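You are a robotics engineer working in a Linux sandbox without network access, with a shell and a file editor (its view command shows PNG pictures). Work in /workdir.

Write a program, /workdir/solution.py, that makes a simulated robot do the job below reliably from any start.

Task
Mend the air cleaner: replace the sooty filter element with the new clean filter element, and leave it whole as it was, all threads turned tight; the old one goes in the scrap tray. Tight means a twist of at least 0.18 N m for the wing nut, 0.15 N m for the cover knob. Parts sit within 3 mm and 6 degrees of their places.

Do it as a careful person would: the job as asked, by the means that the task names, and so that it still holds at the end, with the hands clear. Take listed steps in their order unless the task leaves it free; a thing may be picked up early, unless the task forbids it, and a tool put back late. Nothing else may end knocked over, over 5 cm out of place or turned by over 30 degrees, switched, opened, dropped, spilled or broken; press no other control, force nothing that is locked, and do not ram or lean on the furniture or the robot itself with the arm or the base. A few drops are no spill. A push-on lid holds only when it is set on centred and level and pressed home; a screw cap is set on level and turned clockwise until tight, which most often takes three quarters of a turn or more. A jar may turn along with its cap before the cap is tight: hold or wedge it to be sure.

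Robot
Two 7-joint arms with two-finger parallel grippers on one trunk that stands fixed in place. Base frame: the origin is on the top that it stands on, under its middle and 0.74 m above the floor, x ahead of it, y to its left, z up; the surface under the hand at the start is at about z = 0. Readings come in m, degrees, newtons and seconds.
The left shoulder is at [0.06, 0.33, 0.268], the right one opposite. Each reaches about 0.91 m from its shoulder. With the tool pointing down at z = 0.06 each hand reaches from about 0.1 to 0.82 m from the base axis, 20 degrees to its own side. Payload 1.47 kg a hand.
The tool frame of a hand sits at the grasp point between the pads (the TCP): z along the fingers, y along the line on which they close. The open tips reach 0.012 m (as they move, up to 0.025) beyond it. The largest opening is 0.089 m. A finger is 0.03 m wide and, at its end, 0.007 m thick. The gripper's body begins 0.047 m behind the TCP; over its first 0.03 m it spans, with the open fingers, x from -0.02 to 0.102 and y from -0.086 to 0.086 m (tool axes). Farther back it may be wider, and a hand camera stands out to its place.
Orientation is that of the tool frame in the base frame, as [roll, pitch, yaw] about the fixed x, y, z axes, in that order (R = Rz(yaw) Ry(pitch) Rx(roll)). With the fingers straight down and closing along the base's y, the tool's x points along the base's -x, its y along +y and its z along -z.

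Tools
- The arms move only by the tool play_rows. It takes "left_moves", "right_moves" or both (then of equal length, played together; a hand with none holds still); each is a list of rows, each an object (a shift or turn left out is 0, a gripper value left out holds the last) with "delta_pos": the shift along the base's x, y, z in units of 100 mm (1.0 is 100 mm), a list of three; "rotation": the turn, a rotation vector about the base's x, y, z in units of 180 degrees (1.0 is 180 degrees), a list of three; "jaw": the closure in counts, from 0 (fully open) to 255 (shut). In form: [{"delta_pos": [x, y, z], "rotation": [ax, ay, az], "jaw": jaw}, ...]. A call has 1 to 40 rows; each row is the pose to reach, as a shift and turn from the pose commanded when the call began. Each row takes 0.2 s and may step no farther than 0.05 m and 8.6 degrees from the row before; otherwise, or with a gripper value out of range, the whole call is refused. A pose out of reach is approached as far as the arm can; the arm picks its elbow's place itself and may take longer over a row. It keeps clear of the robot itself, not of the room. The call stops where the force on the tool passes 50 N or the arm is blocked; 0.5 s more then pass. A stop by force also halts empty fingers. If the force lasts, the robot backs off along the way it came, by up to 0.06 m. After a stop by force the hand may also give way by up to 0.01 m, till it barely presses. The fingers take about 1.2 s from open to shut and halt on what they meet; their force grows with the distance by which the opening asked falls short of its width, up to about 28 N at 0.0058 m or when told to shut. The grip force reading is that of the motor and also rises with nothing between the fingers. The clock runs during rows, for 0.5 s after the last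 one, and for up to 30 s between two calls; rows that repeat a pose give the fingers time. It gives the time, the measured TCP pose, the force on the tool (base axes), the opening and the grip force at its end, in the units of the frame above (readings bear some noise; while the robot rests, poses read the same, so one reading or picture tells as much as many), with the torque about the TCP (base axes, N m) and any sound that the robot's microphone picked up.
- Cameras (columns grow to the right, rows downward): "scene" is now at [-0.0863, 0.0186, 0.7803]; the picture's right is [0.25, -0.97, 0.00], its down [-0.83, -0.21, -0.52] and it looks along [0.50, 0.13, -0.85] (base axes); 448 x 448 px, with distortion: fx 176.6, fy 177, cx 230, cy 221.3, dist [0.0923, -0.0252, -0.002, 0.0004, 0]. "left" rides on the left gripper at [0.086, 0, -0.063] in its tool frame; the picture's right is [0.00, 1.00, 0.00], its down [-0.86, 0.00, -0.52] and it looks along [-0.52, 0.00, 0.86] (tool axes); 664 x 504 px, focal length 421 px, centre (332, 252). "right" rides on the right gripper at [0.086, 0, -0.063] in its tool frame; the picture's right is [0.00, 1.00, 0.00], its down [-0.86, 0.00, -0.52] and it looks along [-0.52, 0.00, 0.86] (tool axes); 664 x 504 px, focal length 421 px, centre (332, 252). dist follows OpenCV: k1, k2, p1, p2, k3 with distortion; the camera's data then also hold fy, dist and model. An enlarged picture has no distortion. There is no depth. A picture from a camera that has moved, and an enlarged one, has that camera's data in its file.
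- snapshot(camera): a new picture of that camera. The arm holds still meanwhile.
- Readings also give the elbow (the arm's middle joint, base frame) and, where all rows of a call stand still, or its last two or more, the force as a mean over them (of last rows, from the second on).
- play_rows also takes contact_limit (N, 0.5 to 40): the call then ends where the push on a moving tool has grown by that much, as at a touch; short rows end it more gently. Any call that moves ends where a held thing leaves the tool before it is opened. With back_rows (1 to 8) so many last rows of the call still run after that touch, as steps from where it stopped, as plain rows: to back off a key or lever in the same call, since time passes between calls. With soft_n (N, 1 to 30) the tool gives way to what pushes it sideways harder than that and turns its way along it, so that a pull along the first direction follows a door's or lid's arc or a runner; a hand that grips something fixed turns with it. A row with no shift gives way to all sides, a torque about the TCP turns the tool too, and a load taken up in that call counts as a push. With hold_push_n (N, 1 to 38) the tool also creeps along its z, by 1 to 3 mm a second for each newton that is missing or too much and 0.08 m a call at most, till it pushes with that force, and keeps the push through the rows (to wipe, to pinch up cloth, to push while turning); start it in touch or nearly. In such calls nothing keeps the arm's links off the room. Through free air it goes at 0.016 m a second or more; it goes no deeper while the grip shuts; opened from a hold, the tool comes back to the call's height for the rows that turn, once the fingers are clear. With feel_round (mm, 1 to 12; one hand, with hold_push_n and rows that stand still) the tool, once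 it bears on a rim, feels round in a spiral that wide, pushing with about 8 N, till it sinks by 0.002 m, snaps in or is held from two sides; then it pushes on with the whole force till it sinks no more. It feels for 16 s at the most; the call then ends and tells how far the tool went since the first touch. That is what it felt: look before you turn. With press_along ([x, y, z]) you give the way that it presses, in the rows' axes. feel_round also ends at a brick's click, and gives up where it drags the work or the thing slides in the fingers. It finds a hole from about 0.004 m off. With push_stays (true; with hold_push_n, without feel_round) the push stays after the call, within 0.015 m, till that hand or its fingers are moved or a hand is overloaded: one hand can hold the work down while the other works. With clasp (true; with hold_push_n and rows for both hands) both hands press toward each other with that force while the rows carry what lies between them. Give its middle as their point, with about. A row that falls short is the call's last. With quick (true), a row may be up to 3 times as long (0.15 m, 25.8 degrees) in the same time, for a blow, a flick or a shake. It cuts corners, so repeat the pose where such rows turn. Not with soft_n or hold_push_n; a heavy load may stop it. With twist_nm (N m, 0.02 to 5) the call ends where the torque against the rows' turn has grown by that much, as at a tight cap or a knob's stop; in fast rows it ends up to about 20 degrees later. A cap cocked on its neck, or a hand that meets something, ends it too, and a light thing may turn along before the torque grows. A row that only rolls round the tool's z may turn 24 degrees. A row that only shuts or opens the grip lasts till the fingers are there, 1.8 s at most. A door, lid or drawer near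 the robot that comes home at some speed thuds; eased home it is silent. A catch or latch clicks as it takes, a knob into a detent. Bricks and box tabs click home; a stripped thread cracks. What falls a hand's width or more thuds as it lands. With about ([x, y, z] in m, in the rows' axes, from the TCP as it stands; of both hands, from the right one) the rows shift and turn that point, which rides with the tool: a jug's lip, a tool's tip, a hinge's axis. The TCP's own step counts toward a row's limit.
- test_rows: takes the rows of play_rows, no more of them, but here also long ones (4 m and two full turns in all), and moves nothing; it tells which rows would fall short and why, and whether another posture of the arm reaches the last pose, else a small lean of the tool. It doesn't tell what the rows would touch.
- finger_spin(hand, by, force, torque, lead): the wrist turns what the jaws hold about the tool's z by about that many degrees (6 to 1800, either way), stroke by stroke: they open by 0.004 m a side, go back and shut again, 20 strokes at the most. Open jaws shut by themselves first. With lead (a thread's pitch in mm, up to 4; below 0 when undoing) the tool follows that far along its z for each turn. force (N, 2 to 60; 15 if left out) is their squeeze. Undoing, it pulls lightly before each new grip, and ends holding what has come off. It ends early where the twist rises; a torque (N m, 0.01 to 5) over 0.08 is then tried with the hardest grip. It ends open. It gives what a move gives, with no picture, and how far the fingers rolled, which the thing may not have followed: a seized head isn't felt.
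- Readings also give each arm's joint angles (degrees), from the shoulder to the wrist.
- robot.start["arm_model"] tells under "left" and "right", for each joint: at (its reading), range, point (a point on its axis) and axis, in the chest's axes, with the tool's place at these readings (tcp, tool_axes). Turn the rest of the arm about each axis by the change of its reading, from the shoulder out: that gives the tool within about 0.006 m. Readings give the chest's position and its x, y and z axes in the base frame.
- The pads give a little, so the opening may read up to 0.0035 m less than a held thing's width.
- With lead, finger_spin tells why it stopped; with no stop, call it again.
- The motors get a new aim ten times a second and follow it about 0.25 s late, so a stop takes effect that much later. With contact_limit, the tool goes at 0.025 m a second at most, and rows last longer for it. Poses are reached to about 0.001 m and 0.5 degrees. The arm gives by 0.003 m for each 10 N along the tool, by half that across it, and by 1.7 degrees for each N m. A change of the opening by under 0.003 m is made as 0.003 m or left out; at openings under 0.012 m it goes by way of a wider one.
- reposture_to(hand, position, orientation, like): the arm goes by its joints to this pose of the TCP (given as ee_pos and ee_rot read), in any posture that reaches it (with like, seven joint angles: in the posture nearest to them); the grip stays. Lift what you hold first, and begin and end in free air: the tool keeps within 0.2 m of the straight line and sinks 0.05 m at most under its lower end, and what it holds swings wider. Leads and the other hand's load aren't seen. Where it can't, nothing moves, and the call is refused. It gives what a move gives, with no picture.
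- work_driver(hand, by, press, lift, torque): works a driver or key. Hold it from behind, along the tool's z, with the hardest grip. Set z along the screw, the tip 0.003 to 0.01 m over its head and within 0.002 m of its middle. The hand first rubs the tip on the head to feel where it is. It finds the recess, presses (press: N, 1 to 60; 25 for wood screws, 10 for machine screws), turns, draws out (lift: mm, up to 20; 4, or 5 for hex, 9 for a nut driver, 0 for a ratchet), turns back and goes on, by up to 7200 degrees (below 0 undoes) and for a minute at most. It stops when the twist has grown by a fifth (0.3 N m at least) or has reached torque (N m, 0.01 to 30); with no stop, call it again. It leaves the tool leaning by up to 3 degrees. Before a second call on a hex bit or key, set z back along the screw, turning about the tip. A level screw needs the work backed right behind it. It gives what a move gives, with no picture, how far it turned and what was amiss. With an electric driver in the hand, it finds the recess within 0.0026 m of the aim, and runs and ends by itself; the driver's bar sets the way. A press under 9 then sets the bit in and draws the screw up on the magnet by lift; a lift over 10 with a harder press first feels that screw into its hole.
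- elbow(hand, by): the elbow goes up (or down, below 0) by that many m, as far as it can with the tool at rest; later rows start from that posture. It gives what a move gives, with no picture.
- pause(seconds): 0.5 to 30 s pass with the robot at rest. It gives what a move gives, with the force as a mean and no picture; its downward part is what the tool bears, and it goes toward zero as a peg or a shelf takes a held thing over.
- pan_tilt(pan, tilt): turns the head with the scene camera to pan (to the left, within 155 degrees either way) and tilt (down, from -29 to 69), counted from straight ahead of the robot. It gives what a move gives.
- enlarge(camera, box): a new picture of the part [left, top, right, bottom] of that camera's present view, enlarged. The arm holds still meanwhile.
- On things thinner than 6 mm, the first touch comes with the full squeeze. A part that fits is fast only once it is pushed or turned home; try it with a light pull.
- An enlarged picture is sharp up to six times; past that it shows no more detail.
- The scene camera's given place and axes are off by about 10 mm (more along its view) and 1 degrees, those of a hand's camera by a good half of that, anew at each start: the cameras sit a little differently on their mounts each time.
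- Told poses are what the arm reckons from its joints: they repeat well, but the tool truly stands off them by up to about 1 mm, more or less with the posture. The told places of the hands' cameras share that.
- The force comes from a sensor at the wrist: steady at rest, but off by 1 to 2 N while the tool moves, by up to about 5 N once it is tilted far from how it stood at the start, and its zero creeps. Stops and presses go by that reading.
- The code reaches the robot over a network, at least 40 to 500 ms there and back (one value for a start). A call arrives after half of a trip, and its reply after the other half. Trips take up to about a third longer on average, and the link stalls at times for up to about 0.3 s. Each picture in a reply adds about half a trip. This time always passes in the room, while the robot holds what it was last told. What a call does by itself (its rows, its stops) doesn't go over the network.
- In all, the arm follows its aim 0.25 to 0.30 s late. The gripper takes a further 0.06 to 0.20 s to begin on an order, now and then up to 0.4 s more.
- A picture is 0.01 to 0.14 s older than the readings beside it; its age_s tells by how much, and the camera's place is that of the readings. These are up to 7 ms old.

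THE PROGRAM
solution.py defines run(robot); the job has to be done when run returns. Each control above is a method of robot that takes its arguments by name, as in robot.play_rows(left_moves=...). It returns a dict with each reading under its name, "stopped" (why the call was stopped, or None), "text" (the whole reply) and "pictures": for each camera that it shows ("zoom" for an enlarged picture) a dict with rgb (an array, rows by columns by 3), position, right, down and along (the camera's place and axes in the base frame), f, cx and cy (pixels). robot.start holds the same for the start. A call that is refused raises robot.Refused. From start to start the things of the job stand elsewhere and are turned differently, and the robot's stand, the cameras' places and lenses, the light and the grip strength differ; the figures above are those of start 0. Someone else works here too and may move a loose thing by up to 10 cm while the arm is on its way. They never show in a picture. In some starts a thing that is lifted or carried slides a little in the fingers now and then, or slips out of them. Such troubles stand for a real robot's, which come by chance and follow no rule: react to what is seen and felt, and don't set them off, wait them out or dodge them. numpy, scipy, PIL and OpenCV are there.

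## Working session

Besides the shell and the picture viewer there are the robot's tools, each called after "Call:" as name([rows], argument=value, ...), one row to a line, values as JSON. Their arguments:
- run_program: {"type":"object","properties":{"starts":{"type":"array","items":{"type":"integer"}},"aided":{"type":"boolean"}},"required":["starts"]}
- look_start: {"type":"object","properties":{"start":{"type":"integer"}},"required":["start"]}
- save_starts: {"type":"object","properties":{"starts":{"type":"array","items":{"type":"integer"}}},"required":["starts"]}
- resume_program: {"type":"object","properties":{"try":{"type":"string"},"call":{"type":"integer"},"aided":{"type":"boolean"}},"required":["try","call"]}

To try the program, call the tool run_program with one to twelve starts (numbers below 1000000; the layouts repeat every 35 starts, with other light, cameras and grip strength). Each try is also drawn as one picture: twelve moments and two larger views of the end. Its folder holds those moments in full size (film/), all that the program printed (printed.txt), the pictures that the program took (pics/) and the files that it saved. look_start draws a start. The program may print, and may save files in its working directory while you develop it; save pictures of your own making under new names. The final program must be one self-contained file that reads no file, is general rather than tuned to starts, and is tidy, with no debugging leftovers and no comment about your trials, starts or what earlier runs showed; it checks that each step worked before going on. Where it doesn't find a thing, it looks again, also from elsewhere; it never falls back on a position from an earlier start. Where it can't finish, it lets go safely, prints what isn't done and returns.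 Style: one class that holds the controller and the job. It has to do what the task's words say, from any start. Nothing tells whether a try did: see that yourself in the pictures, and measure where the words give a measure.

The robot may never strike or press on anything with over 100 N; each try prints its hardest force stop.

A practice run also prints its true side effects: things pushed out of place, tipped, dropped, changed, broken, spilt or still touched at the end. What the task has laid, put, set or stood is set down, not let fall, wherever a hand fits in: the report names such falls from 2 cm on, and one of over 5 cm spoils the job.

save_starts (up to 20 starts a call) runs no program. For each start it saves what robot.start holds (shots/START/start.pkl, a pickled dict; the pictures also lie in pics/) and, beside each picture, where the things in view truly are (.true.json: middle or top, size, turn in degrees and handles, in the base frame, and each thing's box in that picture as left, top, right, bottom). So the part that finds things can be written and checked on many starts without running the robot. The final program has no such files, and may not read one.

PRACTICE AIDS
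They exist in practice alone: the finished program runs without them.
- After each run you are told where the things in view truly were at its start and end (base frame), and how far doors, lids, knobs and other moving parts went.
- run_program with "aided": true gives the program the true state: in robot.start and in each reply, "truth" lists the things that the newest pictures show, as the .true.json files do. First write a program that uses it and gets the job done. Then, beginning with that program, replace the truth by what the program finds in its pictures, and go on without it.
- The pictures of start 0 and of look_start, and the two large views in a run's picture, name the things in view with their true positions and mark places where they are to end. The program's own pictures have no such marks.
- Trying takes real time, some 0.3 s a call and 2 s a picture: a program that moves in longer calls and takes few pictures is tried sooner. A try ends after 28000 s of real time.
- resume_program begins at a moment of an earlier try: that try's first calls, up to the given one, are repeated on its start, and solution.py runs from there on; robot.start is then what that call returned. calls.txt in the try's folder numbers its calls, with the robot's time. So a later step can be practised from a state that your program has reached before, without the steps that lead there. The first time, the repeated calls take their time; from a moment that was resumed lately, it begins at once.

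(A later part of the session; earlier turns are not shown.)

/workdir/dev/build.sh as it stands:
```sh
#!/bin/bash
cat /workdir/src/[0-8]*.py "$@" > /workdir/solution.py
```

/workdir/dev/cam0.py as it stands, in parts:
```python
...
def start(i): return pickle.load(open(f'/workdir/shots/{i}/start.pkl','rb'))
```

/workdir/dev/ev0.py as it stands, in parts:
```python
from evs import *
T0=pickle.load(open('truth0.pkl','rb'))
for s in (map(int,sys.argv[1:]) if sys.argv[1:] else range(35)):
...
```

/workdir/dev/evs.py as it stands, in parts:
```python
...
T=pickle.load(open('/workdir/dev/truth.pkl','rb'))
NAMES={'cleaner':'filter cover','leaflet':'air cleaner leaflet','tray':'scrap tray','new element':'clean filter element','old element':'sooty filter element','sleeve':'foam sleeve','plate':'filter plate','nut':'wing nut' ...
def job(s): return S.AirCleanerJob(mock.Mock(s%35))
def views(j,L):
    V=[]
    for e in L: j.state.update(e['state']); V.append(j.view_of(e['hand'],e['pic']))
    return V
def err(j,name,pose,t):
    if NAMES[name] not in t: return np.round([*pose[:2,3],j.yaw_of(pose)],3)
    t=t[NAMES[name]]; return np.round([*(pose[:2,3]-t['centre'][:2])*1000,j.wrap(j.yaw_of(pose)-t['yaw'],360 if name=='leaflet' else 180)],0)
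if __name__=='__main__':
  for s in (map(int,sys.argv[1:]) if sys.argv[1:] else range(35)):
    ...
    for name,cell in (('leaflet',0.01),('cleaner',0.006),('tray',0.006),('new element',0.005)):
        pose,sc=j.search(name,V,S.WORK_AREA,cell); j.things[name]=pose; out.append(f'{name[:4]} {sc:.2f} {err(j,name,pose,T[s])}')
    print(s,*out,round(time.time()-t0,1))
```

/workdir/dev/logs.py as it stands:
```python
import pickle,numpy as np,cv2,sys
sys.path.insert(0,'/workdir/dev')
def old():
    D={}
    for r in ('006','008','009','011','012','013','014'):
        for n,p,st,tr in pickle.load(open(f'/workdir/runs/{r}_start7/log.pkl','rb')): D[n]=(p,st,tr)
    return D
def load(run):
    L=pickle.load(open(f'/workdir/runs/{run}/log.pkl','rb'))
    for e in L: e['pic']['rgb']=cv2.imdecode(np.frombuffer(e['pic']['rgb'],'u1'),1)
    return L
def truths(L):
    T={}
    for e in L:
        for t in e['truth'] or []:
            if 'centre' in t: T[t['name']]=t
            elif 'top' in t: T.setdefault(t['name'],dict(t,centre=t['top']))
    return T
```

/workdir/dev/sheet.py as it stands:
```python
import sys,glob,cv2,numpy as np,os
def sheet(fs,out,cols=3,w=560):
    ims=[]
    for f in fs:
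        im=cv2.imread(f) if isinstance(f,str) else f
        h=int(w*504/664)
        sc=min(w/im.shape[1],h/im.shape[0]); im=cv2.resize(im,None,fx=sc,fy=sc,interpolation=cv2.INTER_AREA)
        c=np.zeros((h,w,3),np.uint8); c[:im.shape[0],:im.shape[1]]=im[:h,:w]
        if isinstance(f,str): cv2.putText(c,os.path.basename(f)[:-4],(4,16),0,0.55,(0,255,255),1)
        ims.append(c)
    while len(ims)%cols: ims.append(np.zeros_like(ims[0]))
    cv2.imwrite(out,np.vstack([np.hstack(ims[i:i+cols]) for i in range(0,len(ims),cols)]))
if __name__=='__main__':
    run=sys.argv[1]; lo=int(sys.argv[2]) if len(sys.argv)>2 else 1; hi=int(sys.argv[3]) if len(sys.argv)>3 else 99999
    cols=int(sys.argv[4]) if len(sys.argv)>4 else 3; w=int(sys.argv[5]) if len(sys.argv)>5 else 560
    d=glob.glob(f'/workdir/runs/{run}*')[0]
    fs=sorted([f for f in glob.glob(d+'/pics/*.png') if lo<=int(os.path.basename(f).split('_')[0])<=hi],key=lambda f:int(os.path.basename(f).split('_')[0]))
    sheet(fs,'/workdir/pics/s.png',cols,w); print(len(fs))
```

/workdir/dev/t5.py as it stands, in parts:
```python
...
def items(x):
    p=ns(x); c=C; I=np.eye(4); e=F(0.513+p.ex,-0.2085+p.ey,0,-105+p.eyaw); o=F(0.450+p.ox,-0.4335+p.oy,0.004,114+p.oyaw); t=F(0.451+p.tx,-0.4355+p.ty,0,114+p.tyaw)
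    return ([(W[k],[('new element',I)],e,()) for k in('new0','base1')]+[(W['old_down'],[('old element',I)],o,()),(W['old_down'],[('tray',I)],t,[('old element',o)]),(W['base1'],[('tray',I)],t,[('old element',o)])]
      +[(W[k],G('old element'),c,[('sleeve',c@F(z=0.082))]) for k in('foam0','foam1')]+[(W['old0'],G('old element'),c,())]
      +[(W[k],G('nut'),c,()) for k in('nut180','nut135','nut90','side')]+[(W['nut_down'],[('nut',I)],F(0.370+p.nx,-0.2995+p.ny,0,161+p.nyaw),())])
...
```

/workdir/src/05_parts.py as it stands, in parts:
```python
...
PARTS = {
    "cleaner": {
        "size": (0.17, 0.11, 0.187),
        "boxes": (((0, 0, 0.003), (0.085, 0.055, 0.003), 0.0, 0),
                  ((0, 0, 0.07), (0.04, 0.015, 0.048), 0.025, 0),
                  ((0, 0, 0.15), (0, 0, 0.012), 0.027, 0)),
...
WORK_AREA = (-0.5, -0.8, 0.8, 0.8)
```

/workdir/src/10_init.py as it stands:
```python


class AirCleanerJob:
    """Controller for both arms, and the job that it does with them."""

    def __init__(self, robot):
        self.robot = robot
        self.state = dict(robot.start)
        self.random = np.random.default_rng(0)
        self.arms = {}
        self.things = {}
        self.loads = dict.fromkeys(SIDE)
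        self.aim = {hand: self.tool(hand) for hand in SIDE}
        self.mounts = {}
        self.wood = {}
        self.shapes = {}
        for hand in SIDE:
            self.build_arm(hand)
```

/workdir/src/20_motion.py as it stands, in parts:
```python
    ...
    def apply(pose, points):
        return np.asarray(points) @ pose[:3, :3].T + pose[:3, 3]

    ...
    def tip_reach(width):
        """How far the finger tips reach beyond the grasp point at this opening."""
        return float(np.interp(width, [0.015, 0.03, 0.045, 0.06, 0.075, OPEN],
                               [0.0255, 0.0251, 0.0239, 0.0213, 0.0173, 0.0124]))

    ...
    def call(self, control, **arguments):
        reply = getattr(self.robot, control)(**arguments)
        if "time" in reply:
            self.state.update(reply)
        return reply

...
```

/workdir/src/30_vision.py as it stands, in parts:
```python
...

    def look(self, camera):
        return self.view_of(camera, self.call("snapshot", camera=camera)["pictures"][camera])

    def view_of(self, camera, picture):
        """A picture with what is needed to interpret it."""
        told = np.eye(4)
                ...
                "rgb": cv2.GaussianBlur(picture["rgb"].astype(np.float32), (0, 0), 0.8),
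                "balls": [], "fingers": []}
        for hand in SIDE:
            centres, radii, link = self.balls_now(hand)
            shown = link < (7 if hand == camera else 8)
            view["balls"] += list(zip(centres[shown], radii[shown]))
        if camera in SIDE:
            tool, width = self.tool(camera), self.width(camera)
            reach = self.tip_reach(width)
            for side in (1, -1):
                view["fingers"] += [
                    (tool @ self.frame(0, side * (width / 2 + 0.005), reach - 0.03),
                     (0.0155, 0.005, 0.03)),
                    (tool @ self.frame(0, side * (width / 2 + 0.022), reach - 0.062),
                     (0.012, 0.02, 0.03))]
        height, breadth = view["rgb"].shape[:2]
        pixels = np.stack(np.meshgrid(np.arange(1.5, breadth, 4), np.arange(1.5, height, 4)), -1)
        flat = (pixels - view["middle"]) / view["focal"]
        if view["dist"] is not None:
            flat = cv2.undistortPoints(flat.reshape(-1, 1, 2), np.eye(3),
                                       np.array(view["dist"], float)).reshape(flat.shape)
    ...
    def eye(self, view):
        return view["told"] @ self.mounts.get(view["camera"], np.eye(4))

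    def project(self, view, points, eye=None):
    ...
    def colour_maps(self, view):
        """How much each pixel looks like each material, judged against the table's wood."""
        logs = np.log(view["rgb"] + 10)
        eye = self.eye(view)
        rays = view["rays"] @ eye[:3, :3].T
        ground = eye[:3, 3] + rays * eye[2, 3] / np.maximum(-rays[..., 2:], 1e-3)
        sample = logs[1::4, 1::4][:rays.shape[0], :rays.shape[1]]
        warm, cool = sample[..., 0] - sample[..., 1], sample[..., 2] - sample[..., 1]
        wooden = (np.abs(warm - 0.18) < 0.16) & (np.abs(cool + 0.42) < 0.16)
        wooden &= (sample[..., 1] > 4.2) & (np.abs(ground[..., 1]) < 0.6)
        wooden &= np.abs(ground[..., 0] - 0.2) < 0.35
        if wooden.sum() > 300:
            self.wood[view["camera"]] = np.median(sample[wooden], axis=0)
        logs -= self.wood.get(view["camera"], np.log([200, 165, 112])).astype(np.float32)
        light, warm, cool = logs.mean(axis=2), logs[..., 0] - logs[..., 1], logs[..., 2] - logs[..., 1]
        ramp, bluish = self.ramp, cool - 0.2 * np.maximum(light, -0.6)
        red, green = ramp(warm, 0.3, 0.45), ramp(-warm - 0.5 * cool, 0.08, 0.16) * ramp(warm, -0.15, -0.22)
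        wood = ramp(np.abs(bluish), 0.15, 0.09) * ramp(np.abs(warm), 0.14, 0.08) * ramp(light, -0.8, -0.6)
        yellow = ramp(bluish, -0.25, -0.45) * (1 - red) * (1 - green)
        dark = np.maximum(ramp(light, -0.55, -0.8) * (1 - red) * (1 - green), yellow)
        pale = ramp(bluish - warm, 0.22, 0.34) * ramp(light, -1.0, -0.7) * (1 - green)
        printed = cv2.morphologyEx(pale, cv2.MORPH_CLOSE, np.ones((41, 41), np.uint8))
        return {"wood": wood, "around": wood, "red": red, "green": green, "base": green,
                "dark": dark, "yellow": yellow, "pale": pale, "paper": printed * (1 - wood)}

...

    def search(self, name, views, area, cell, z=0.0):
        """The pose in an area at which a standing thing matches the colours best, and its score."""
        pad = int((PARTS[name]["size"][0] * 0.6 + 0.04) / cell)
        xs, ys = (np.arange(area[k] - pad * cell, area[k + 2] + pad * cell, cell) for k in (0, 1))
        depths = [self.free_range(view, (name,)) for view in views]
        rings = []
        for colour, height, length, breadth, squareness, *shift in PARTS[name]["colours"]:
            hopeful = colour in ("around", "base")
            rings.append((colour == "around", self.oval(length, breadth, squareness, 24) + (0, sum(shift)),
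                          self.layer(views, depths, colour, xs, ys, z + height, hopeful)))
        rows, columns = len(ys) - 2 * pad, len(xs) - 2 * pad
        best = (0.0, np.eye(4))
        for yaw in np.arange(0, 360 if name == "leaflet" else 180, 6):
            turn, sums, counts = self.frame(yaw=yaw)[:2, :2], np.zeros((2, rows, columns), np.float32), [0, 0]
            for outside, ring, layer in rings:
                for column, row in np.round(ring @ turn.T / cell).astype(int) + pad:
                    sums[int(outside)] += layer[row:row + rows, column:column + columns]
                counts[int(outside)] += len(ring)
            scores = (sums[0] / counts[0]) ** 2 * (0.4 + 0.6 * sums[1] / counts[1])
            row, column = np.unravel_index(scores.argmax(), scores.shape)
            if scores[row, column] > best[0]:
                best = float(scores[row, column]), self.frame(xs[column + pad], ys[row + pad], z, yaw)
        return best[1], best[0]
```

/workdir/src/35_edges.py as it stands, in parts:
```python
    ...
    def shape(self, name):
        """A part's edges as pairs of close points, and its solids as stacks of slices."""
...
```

```bash
cd /workdir/dev && cat > t7.py <<'E'
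from evs import *
from sheet import sheet
ims=[]
for s in map(int,sys.argv[1:]):
    j=job(s); L=load(T[s]['run']); V=views(j,L)
    for e,v in zip(L,V):
        im=e['pic']['rgb'][:,:,::-1].copy(); cv2.putText(im,f"{s} {e['hand']} {e['tag']}",(5,25),0,0.8,(0,255,255),2); ims.append(im)
    for e,v in zip(L,V):
        ims.append((np.dstack([v['colours']['paper'],v['colours']['wood'],v['colours']['pale']])*255).astype('u1'))
sheet(ims,'/workdir/pics/s.png',6,330)
E
python t7.py 4 9 15; for s in 0 1 4 5 7 9 14 22; do python -c "
import pickle;s=pickle.load(open('/workdir/shots/$s/start.pkl','rb'));print($s,s['left_joint angles'],s['left_ee_pos'],s['right_joint angles'],s['right_ee_pos'])"; done
```

```text
0 [-64.5, -25.5, 27.2, 97.9, 11.8, 104.8, 143.4] [0.366, 0.4625, 0.4663] [43.7, 3.4, 4.5, 90.8, -0.3, 85.7, -131.8] [0.3906, 0.0364, 0.3622]
1 [-56.8, -30.7, 21.8, 108.1, 11.1, 100.5, 144.1] [0.3499, 0.4502, 0.4356] [79.1, -65.7, -36.7, 126.5, -35.4, 110.0, -131.6] [0.3272, -0.33, 0.3567]
4 [44.6, 9.9, 7.8, 79.2, -1.3, 91.0, -127.8] [0.3843, -0.0749, 0.3843] [-48.1, -37.4, 19.3, 120.7, 11.6, 95.0, 148.5] [0.3386, -0.4164, 0.3898]
5 [-63.4, -20.4, 26.3, 106.7, 8.9, 91.8, 141.7] [0.3886, 0.5159, 0.3991] [48.9, -4.7, 5.4, 94.1, 0.4, 90.5, -125.8] [0.3186, 0.0337, 0.3983]
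7 [38.9, 2.6, 6.4, 79.0, -0.3, 98.3, -134.7] [0.3916, -0.0024, 0.4378] [78.4, -66.2, -31.7, 120.6, -32.9, 117.5, -132.2] [0.3032, -0.35, 0.3976]
9 [85.0, -41.2, -39.3, 99.3, -26.9, 112.4, -137.7] [0.3733, 0.2735, 0.4628] [35.5, -5.3, 4.4, 87.5, 0.4, 97.8, -140.0] [0.3883, -0.0517, 0.4412]
14 [-53.6, -39.6, 17.0, 110.6, 11.2, 107.4, 142.8] [0.2969, 0.4185, 0.4542] [40.9, 1.3, 4.1, 83.1, -0.1, 95.5, -134.9] [0.3915, 0.0012, 0.4229]
22 [54.2, -26.5, -17.7, 109.8, -7.8, 95.5, -142.5] [0.3535, 0.1679, 0.4151] [57.0, -16.0, -18.2, 93.5, -5.1, 101.7, -141.6] [0.3702, -0.1262, 0.4618]
```

View /workdir/pics/s.png

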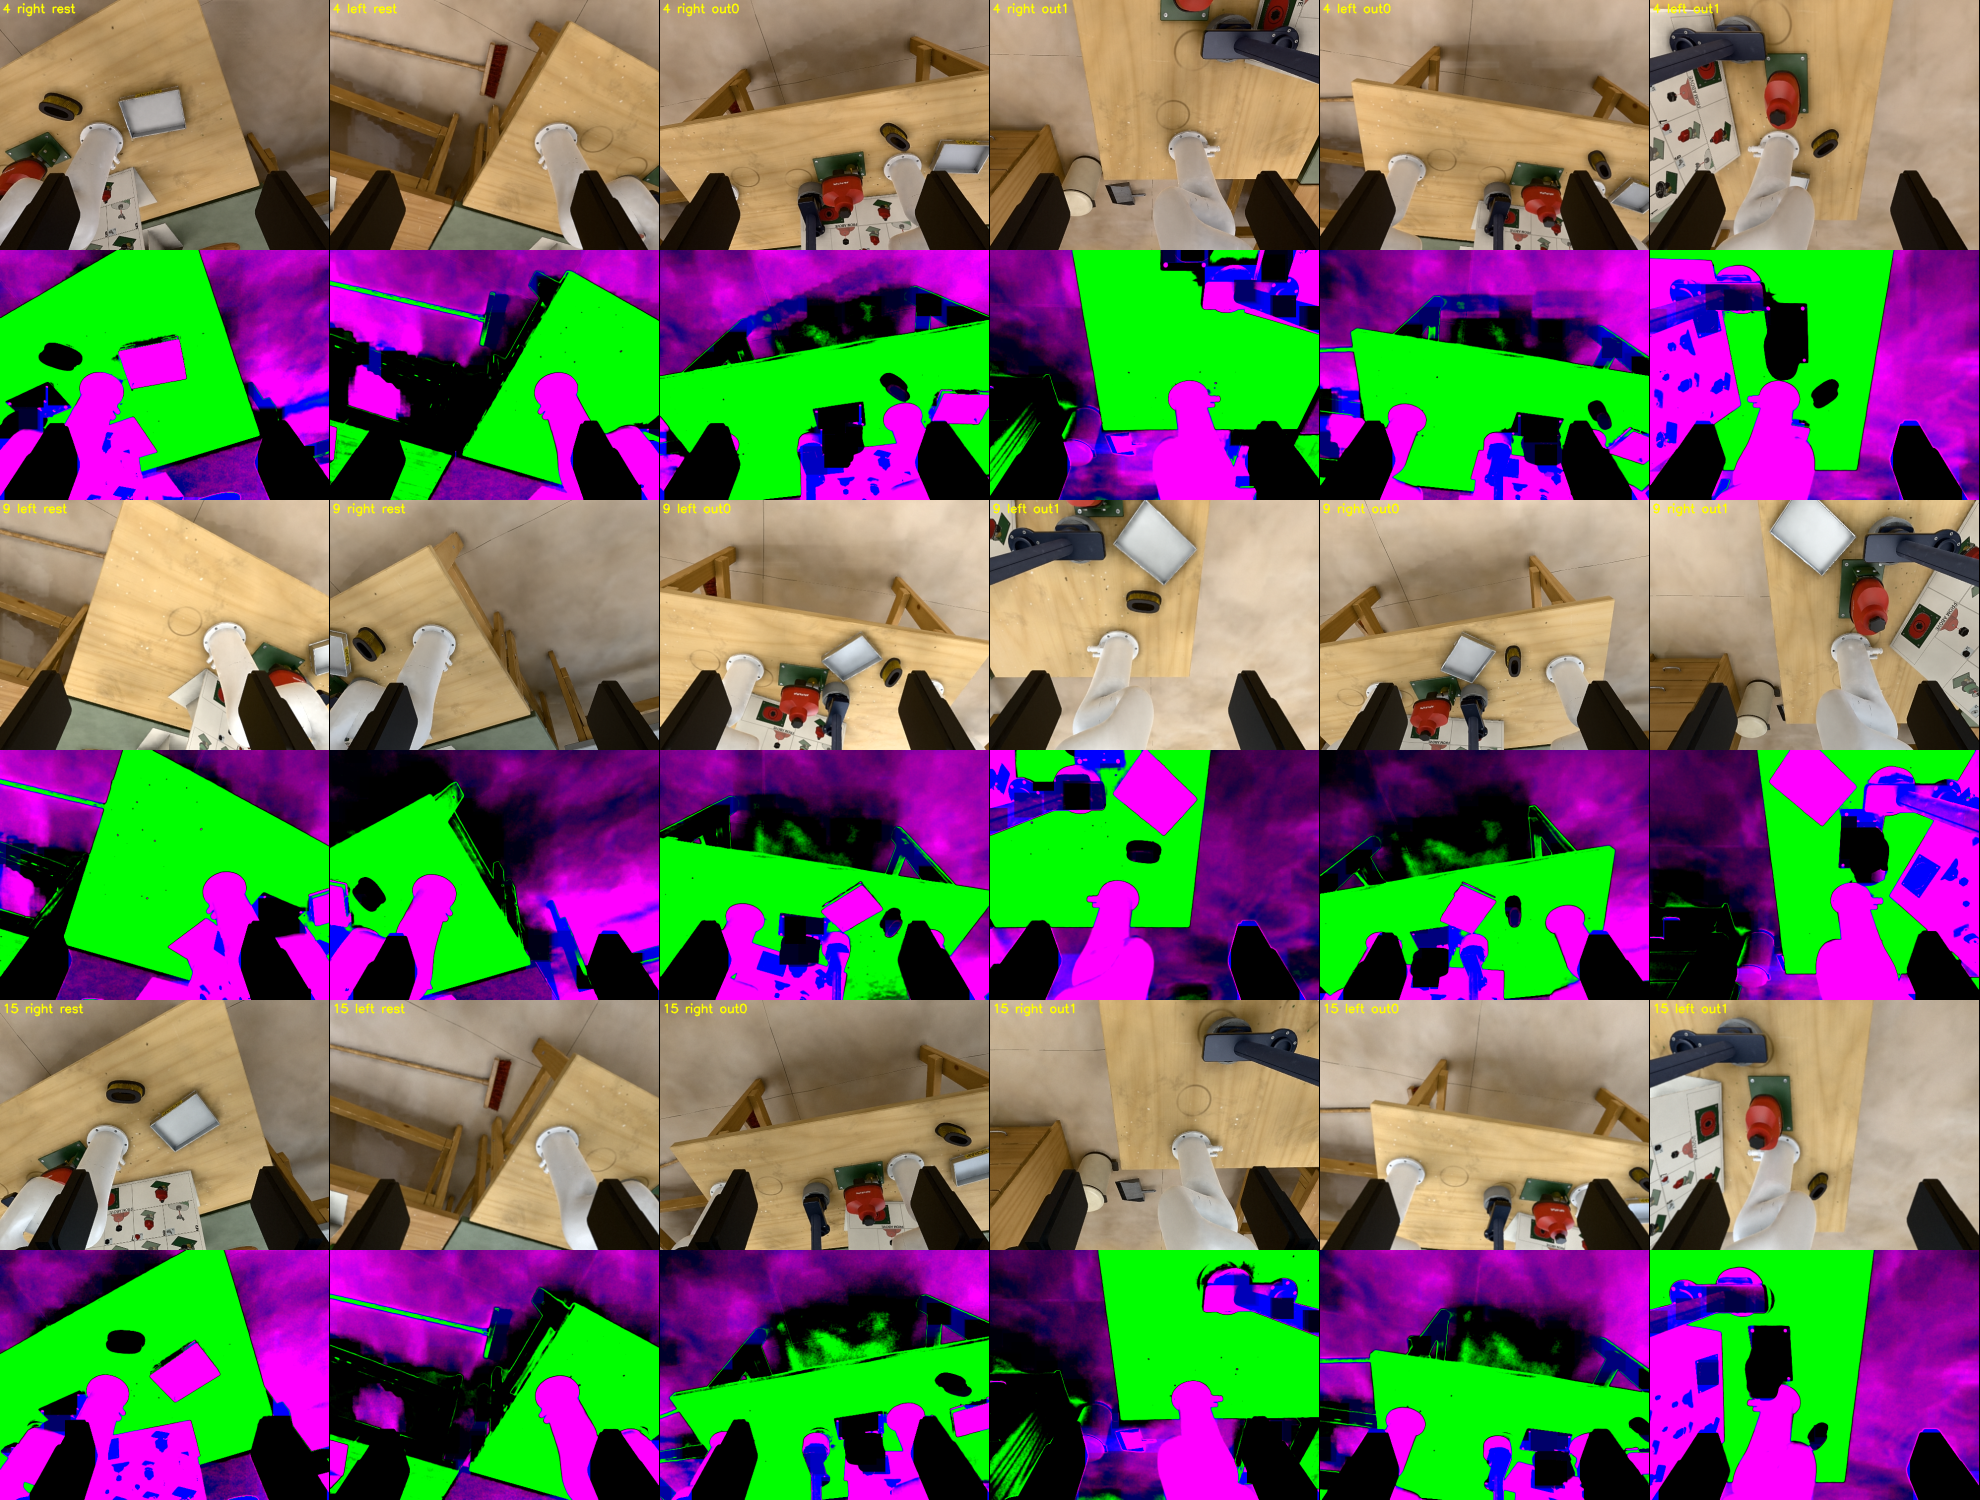

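```bash
cd /workdir && python - <<'E'
import re
s=open('src/30_vision.py').read()
s=s.replace('''    def look(self, camera):
        return self.view_of(camera, self.call("snapshot", camera=camera)["pictures"][camera])
''','''    def look(self, camera):
        """Let the arm settle and take a picture."""
        self.call("pause", seconds=0.5)
        return self.view_of(camera, self.call("snapshot", camera=camera)["pictures"][camera])
''')
s=s.replace('''            reach = self.tip_reach(width)
            for side in (1, -1):
                view["fingers"]''','''            reach = self.tip_reach(width)
            place = self.lenses.setdefault(camera, self.apply(np.linalg.inv(tool), told[:3, 3]))
            told[:3, 3], view["tool"] = self.apply(tool, place), tool
            for side in (1, -1):
                view["fingers"]''')
s=s.replace('''    def search(self, name, views, area, cell, z=0.0):
        """The pose in an area at which a standing thing matches the colours best, and its score."""
        pad = int((PARTS[name]["size"][0] * 0.6 + 0.04) / cell)''','''    def search(self, name, views, area=WORK_AREA, z=0.0, facing=None):
        """The pose in an area at which a standing thing matches the colours best, and its score."""
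        cell = float(np.clip(PARTS[name]["size"][0] / 22, 0.003, 0.008))
        pad = int((PARTS[name]["size"][0] * 0.62 + 0.04) / cell)''')
s=s.replace('''np.arange(0, 360 if name == "leaflet" else 180, 6):''','''np.arange(0, PARTS[name]["period"], 4 if facing is not None else 6):''')
s=s.replace('''            row, column = np.unravel_index''','''            if facing is not None:
                x, y = np.meshgrid(facing[0] - xs[pad:-pad], facing[1] - ys[pad:-pad])
                scores *= -(x * turn[0, 1] + y * turn[1, 1]) > 0.6 * np.hypot(x, y) + 0.02
                scores *= np.hypot(x, y) < 0.42
            row, column = np.unravel_index''')
s=s.replace('''"dark": dark, "yellow": yellow, "pale": pale,''','''"steel": 1 - wood, "dark": dark, "yellow": yellow, "pale": pale,''')
open('src/30_vision.py','w').write(s)
s=open('src/10_init.py').read()
s=s.replace("        self.mounts = {}\n","        self.stack = {}\n        self.views = []\n        self.lenses = {}\n        self.mounts = {}\n")
open('src/10_init.py','w').write(s)
E
dev/build.sh; cd dev; cat > evl.py <<'E'
from evs import *
from sheet import sheet
T0=pickle.load(open('truth0.pkl','rb')); ims=[]
def outline(j,v,im,name,pose,col=(0,0,255)):
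    e=j.shape(name)[0][:,0]; P=j.apply(pose,e); px=j.project(v,P); front=(P-j.eye(v)[:3,3])@j.eye(v)[:3,2]>0.02
    for q in px[front]: cv2.circle(im,tuple(q.astype(int).tolist()),3,col,-1)
if __name__=='__main__':
  for s in (map(int,sys.argv[1:]) if sys.argv[1:] else range(35)):
    j=job(s); t0=time.time(); V0=[j.view_of(k,p) for k,p in j.robot.start['pictures'].items()]; L=load(T[s]['run']); V=views(j,L); out=[]
    for name in ('cleaner','leaflet','tray','new element'):
        pose,sc=j.search(name,V,facing=j.things['cleaner'][:2,3] if name=='leaflet' else None); j.things[name]=pose; out.append(f'{name[:4]} {sc:.2f} {err(j,name,pose,T[s])}')
    print(s,*out,round(time.time()-t0,1))
    if 'air cleaner leaflet' not in T[s]:
        v=[v for v in V0 if v['camera']=='scene'][0]; im=j.robot.start['pictures']['scene']['rgb'][:,:,::-1].copy(); outline(j,v,im,'leaflet',j.things['leaflet']); cv2.putText(im,str(s),(5,25),0,0.8,(0,255,255),2); ims.append(im)
  sheet(ims,'/workdir/pics/s.png',4,500)
E
python evl.py
```

```text
0 clea 0.81 [ 7. -5.  0.] leaf 0.87 [ 2. -7.  2.] tray 0.88 [-6. -1. -3.] new  0.65 [ 8. -2.  4.] 3.6
1 clea 0.67 [-1. -4. -6.] leaf 0.81 [ 3.  9. -1.] tray 0.85 [ -9. -10.   3.] new  0.60 [ 2. -2. -3.] 3.4
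2 clea 0.83 [-1.  3.  0.] leaf 0.81 [ 5. -4. -1.] tray 0.91 [-6. 12.  4.] new  0.63 [-5.  3. -4.] 3.2
3 clea 0.79 [7. 3. 0.] leaf 0.79 [5. 4. 0.] tray 0.91 [ 4. -7.  1.] new  0.58 [ 3. -6. -4.] 3.2
4 clea 0.62 [  3.  -0. -12.] leaf 0.40 [ -0.052  -0.392 164.   ] tray 0.51 [-223.  339.  -71.] new  0.72 [4. 3. 0.] 3.3
5 clea 0.60 [ 6.  7. -3.] leaf 0.87 [ -1. -12.   0.] tray 0.84 [ 5. 12. -1.] new  0.42 [-410.   72.  -87.] 3.3
6 clea 0.55 [ 3.  1. 18.] leaf 0.51 [ -0.18    0.296 100.   ] tray 0.91 [-1.  0.  2.] new  0.50 [-5.  7.  1.] 3.2
7 clea 0.70 [ 4. -0. -0.] leaf 0.86 [-2.  8.  1.] tray 0.71 [3. 6. 0.] new  0.73 [ 2.  3. -3.] 3.7
8 clea 0.64 [ 3. -6. -0.] leaf 0.39 [-0.06   0.384 12.   ] tray 0.93 [-2. -1.  1.] new  0.82 [ 4. -4.  0.] 3.3
9 clea 0.50 [-1.  5. -0.] leaf 0.40 [-0.06   0.376 16.   ] tray 0.93 [-1.  1. -2.] new  0.64 [-4. -6. -5.] 3.4
10 clea 0.69 [-9.  2.  0.] leaf 0.75 [6. 7. 2.] tray 0.86 [-1. -4. -5.] new  0.64 [-6.  6. 19.] 3.4
11 clea 0.76 [-1.  3.  0.] leaf 0.75 [ 9. 12. -1.] tray 0.91 [-7. 10. -3.] new  0.63 [-4.  5.  5.] 3.4
12 clea 0.57 [  3.  -0. -12.] leaf 0.41 [-0.172 -0.24  92.   ] tray 0.74 [ 7. 10.  9.] new  0.54 [-2. -3.  5.] 3.5
13 clea 0.50 [14. -3. 12.] leaf 0.34 [-0.252  0.152 92.   ] tray 0.76 [ 5.  0. -2.] new  0.59 [14.  0. -1.] 3.5
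14 clea 0.57 [10. -4.  3.] leaf 0.84 [  0. -14.   2.] tray 0.90 [-4. -1.  3.] new  0.71 [-2.  1. -2.] 3.4
15 clea 0.56 [-1. -4.  6.] leaf 0.43 [-0.212 -0.312 80.   ] tray 0.74 [-1. -4.  0.] new  0.65 [ -5. -15.  -6.] 3.4
16 clea 0.87 [-1.  3.  0.] leaf 0.84 [ 4. 10. -2.] tray 0.90 [-5.  5.  1.] new  0.62 [ 3. -2. -1.] 3.4
17 clea 0.63 [-13.  -6.   6.] leaf 0.48 [ -0.164   0.28  100.   ] tray 0.87 [ -7. -20.   3.] new  0.53 [  2. -13.  10.] 3.3
18 clea 0.62 [ 6.  4. -0.] leaf 0.37 [-0.204 -0.096 92.   ] tray 0.75 [-23.  -0.   1.] new  0.58 [-6. -5. -2.] 3.2
19 clea 0.76 [ 4. -0. -0.] leaf 0.90 [ 1. -4.  1.] tray 0.91 [ 2. -2. -2.] new  0.61 [-3. -6.  1.] 3.3
20 clea 0.63 [  3. -14.   6.] leaf 0.37 [ -0.172   0.24  108.   ] tray 0.85 [-3. -8.  1.] new  0.63 [  4. -14.  -2.] 3.4
21 clea 0.54 [ 6.  4. -0.] leaf 0.36 [-0.188 -0.096 92.   ] tray 0.90 [-8. -3.  5.] new  0.63 [ 3. -2. -3.] 3.3
22 clea 0.76 [ 4.  1. -0.] leaf 0.84 [-3.  6. -2.] tray 0.89 [ 0. -1.  2.] new  0.88 [-1.  2. -3.] 3.3
23 clea 0.65 [-5.  4. -6.] leaf 0.42 [-0.196 -0.272 88.   ] tray 0.84 [-5. -1. -6.] new  0.79 [-5.  0.  0.] 3.2
24 clea 0.78 [7. 3. 0.] leaf 0.87 [ 4. 18. -1.] tray 0.91 [-1.  6. -1.] new  0.67 [7. 4. 2.] 3.2
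25 clea 0.64 [-1.  4. -0.] leaf 0.40 [-0.204 -0.256 88.   ] tray 0.75 [-19.  14.  -2.] new  0.82 [-9.  8.  3.] 3.4
26 clea 0.59 [-8. -3.  6.] leaf 0.82 [-7. -7.  0.] tray 0.91 [-2. -4. -5.] new  0.57 [-5. -1. -2.] 3.1
27 clea 0.75 [ 4.  1. -0.] leaf 0.86 [3. 1. 0.] tray 0.85 [-3.  9.  0.] new  0.79 [ 5.  6. -8.] 2.5
28 clea 0.84 [7. 3. 0.] leaf 0.85 [5. 6. 2.] tray 0.83 [ 9. -3. -7.] new  0.70 [12. -6.  2.] 2.4
29 clea 0.66 [3. 1. 6.] leaf 0.46 [ -0.188   0.28  104.   ] tray 0.81 [-10.  -3.  -2.] new  0.74 [-3.  3.  1.] 2.5
30 clea 0.55 [ 6. 13. -6.] leaf 0.40 [-0.212  0.128 76.   ] tray 0.83 [-8.  1. -6.] new  0.76 [-4.  5.  3.] 2.9
31 clea 0.75 [-1. 11.  0.] leaf 0.86 [ 1. 13.  1.] tray 0.91 [-9.  8. -5.] new  0.75 [-6. 12.  7.] 3.0
32 clea 0.53 [ 6. 11. -6.] leaf 0.35 [-0.204 -0.096 92.   ] tray 0.78 [-6. 14.  1.] new  0.65 [ 2. 11. 10.] 2.7
33 clea 0.76 [-4.  1. -0.] leaf 0.90 [ 2. -6. -1.] tray 0.84 [-1. -4. -3.] new  0.86 [ 1. -2.  4.] 2.7
34 clea 0.76 [7. 2. 0.] leaf 0.79 [ 0.  1. -1.] tray 0.93 [ 1. -5. -4.] new  0.54 [ 10.  -4. -13.] 3.0
```

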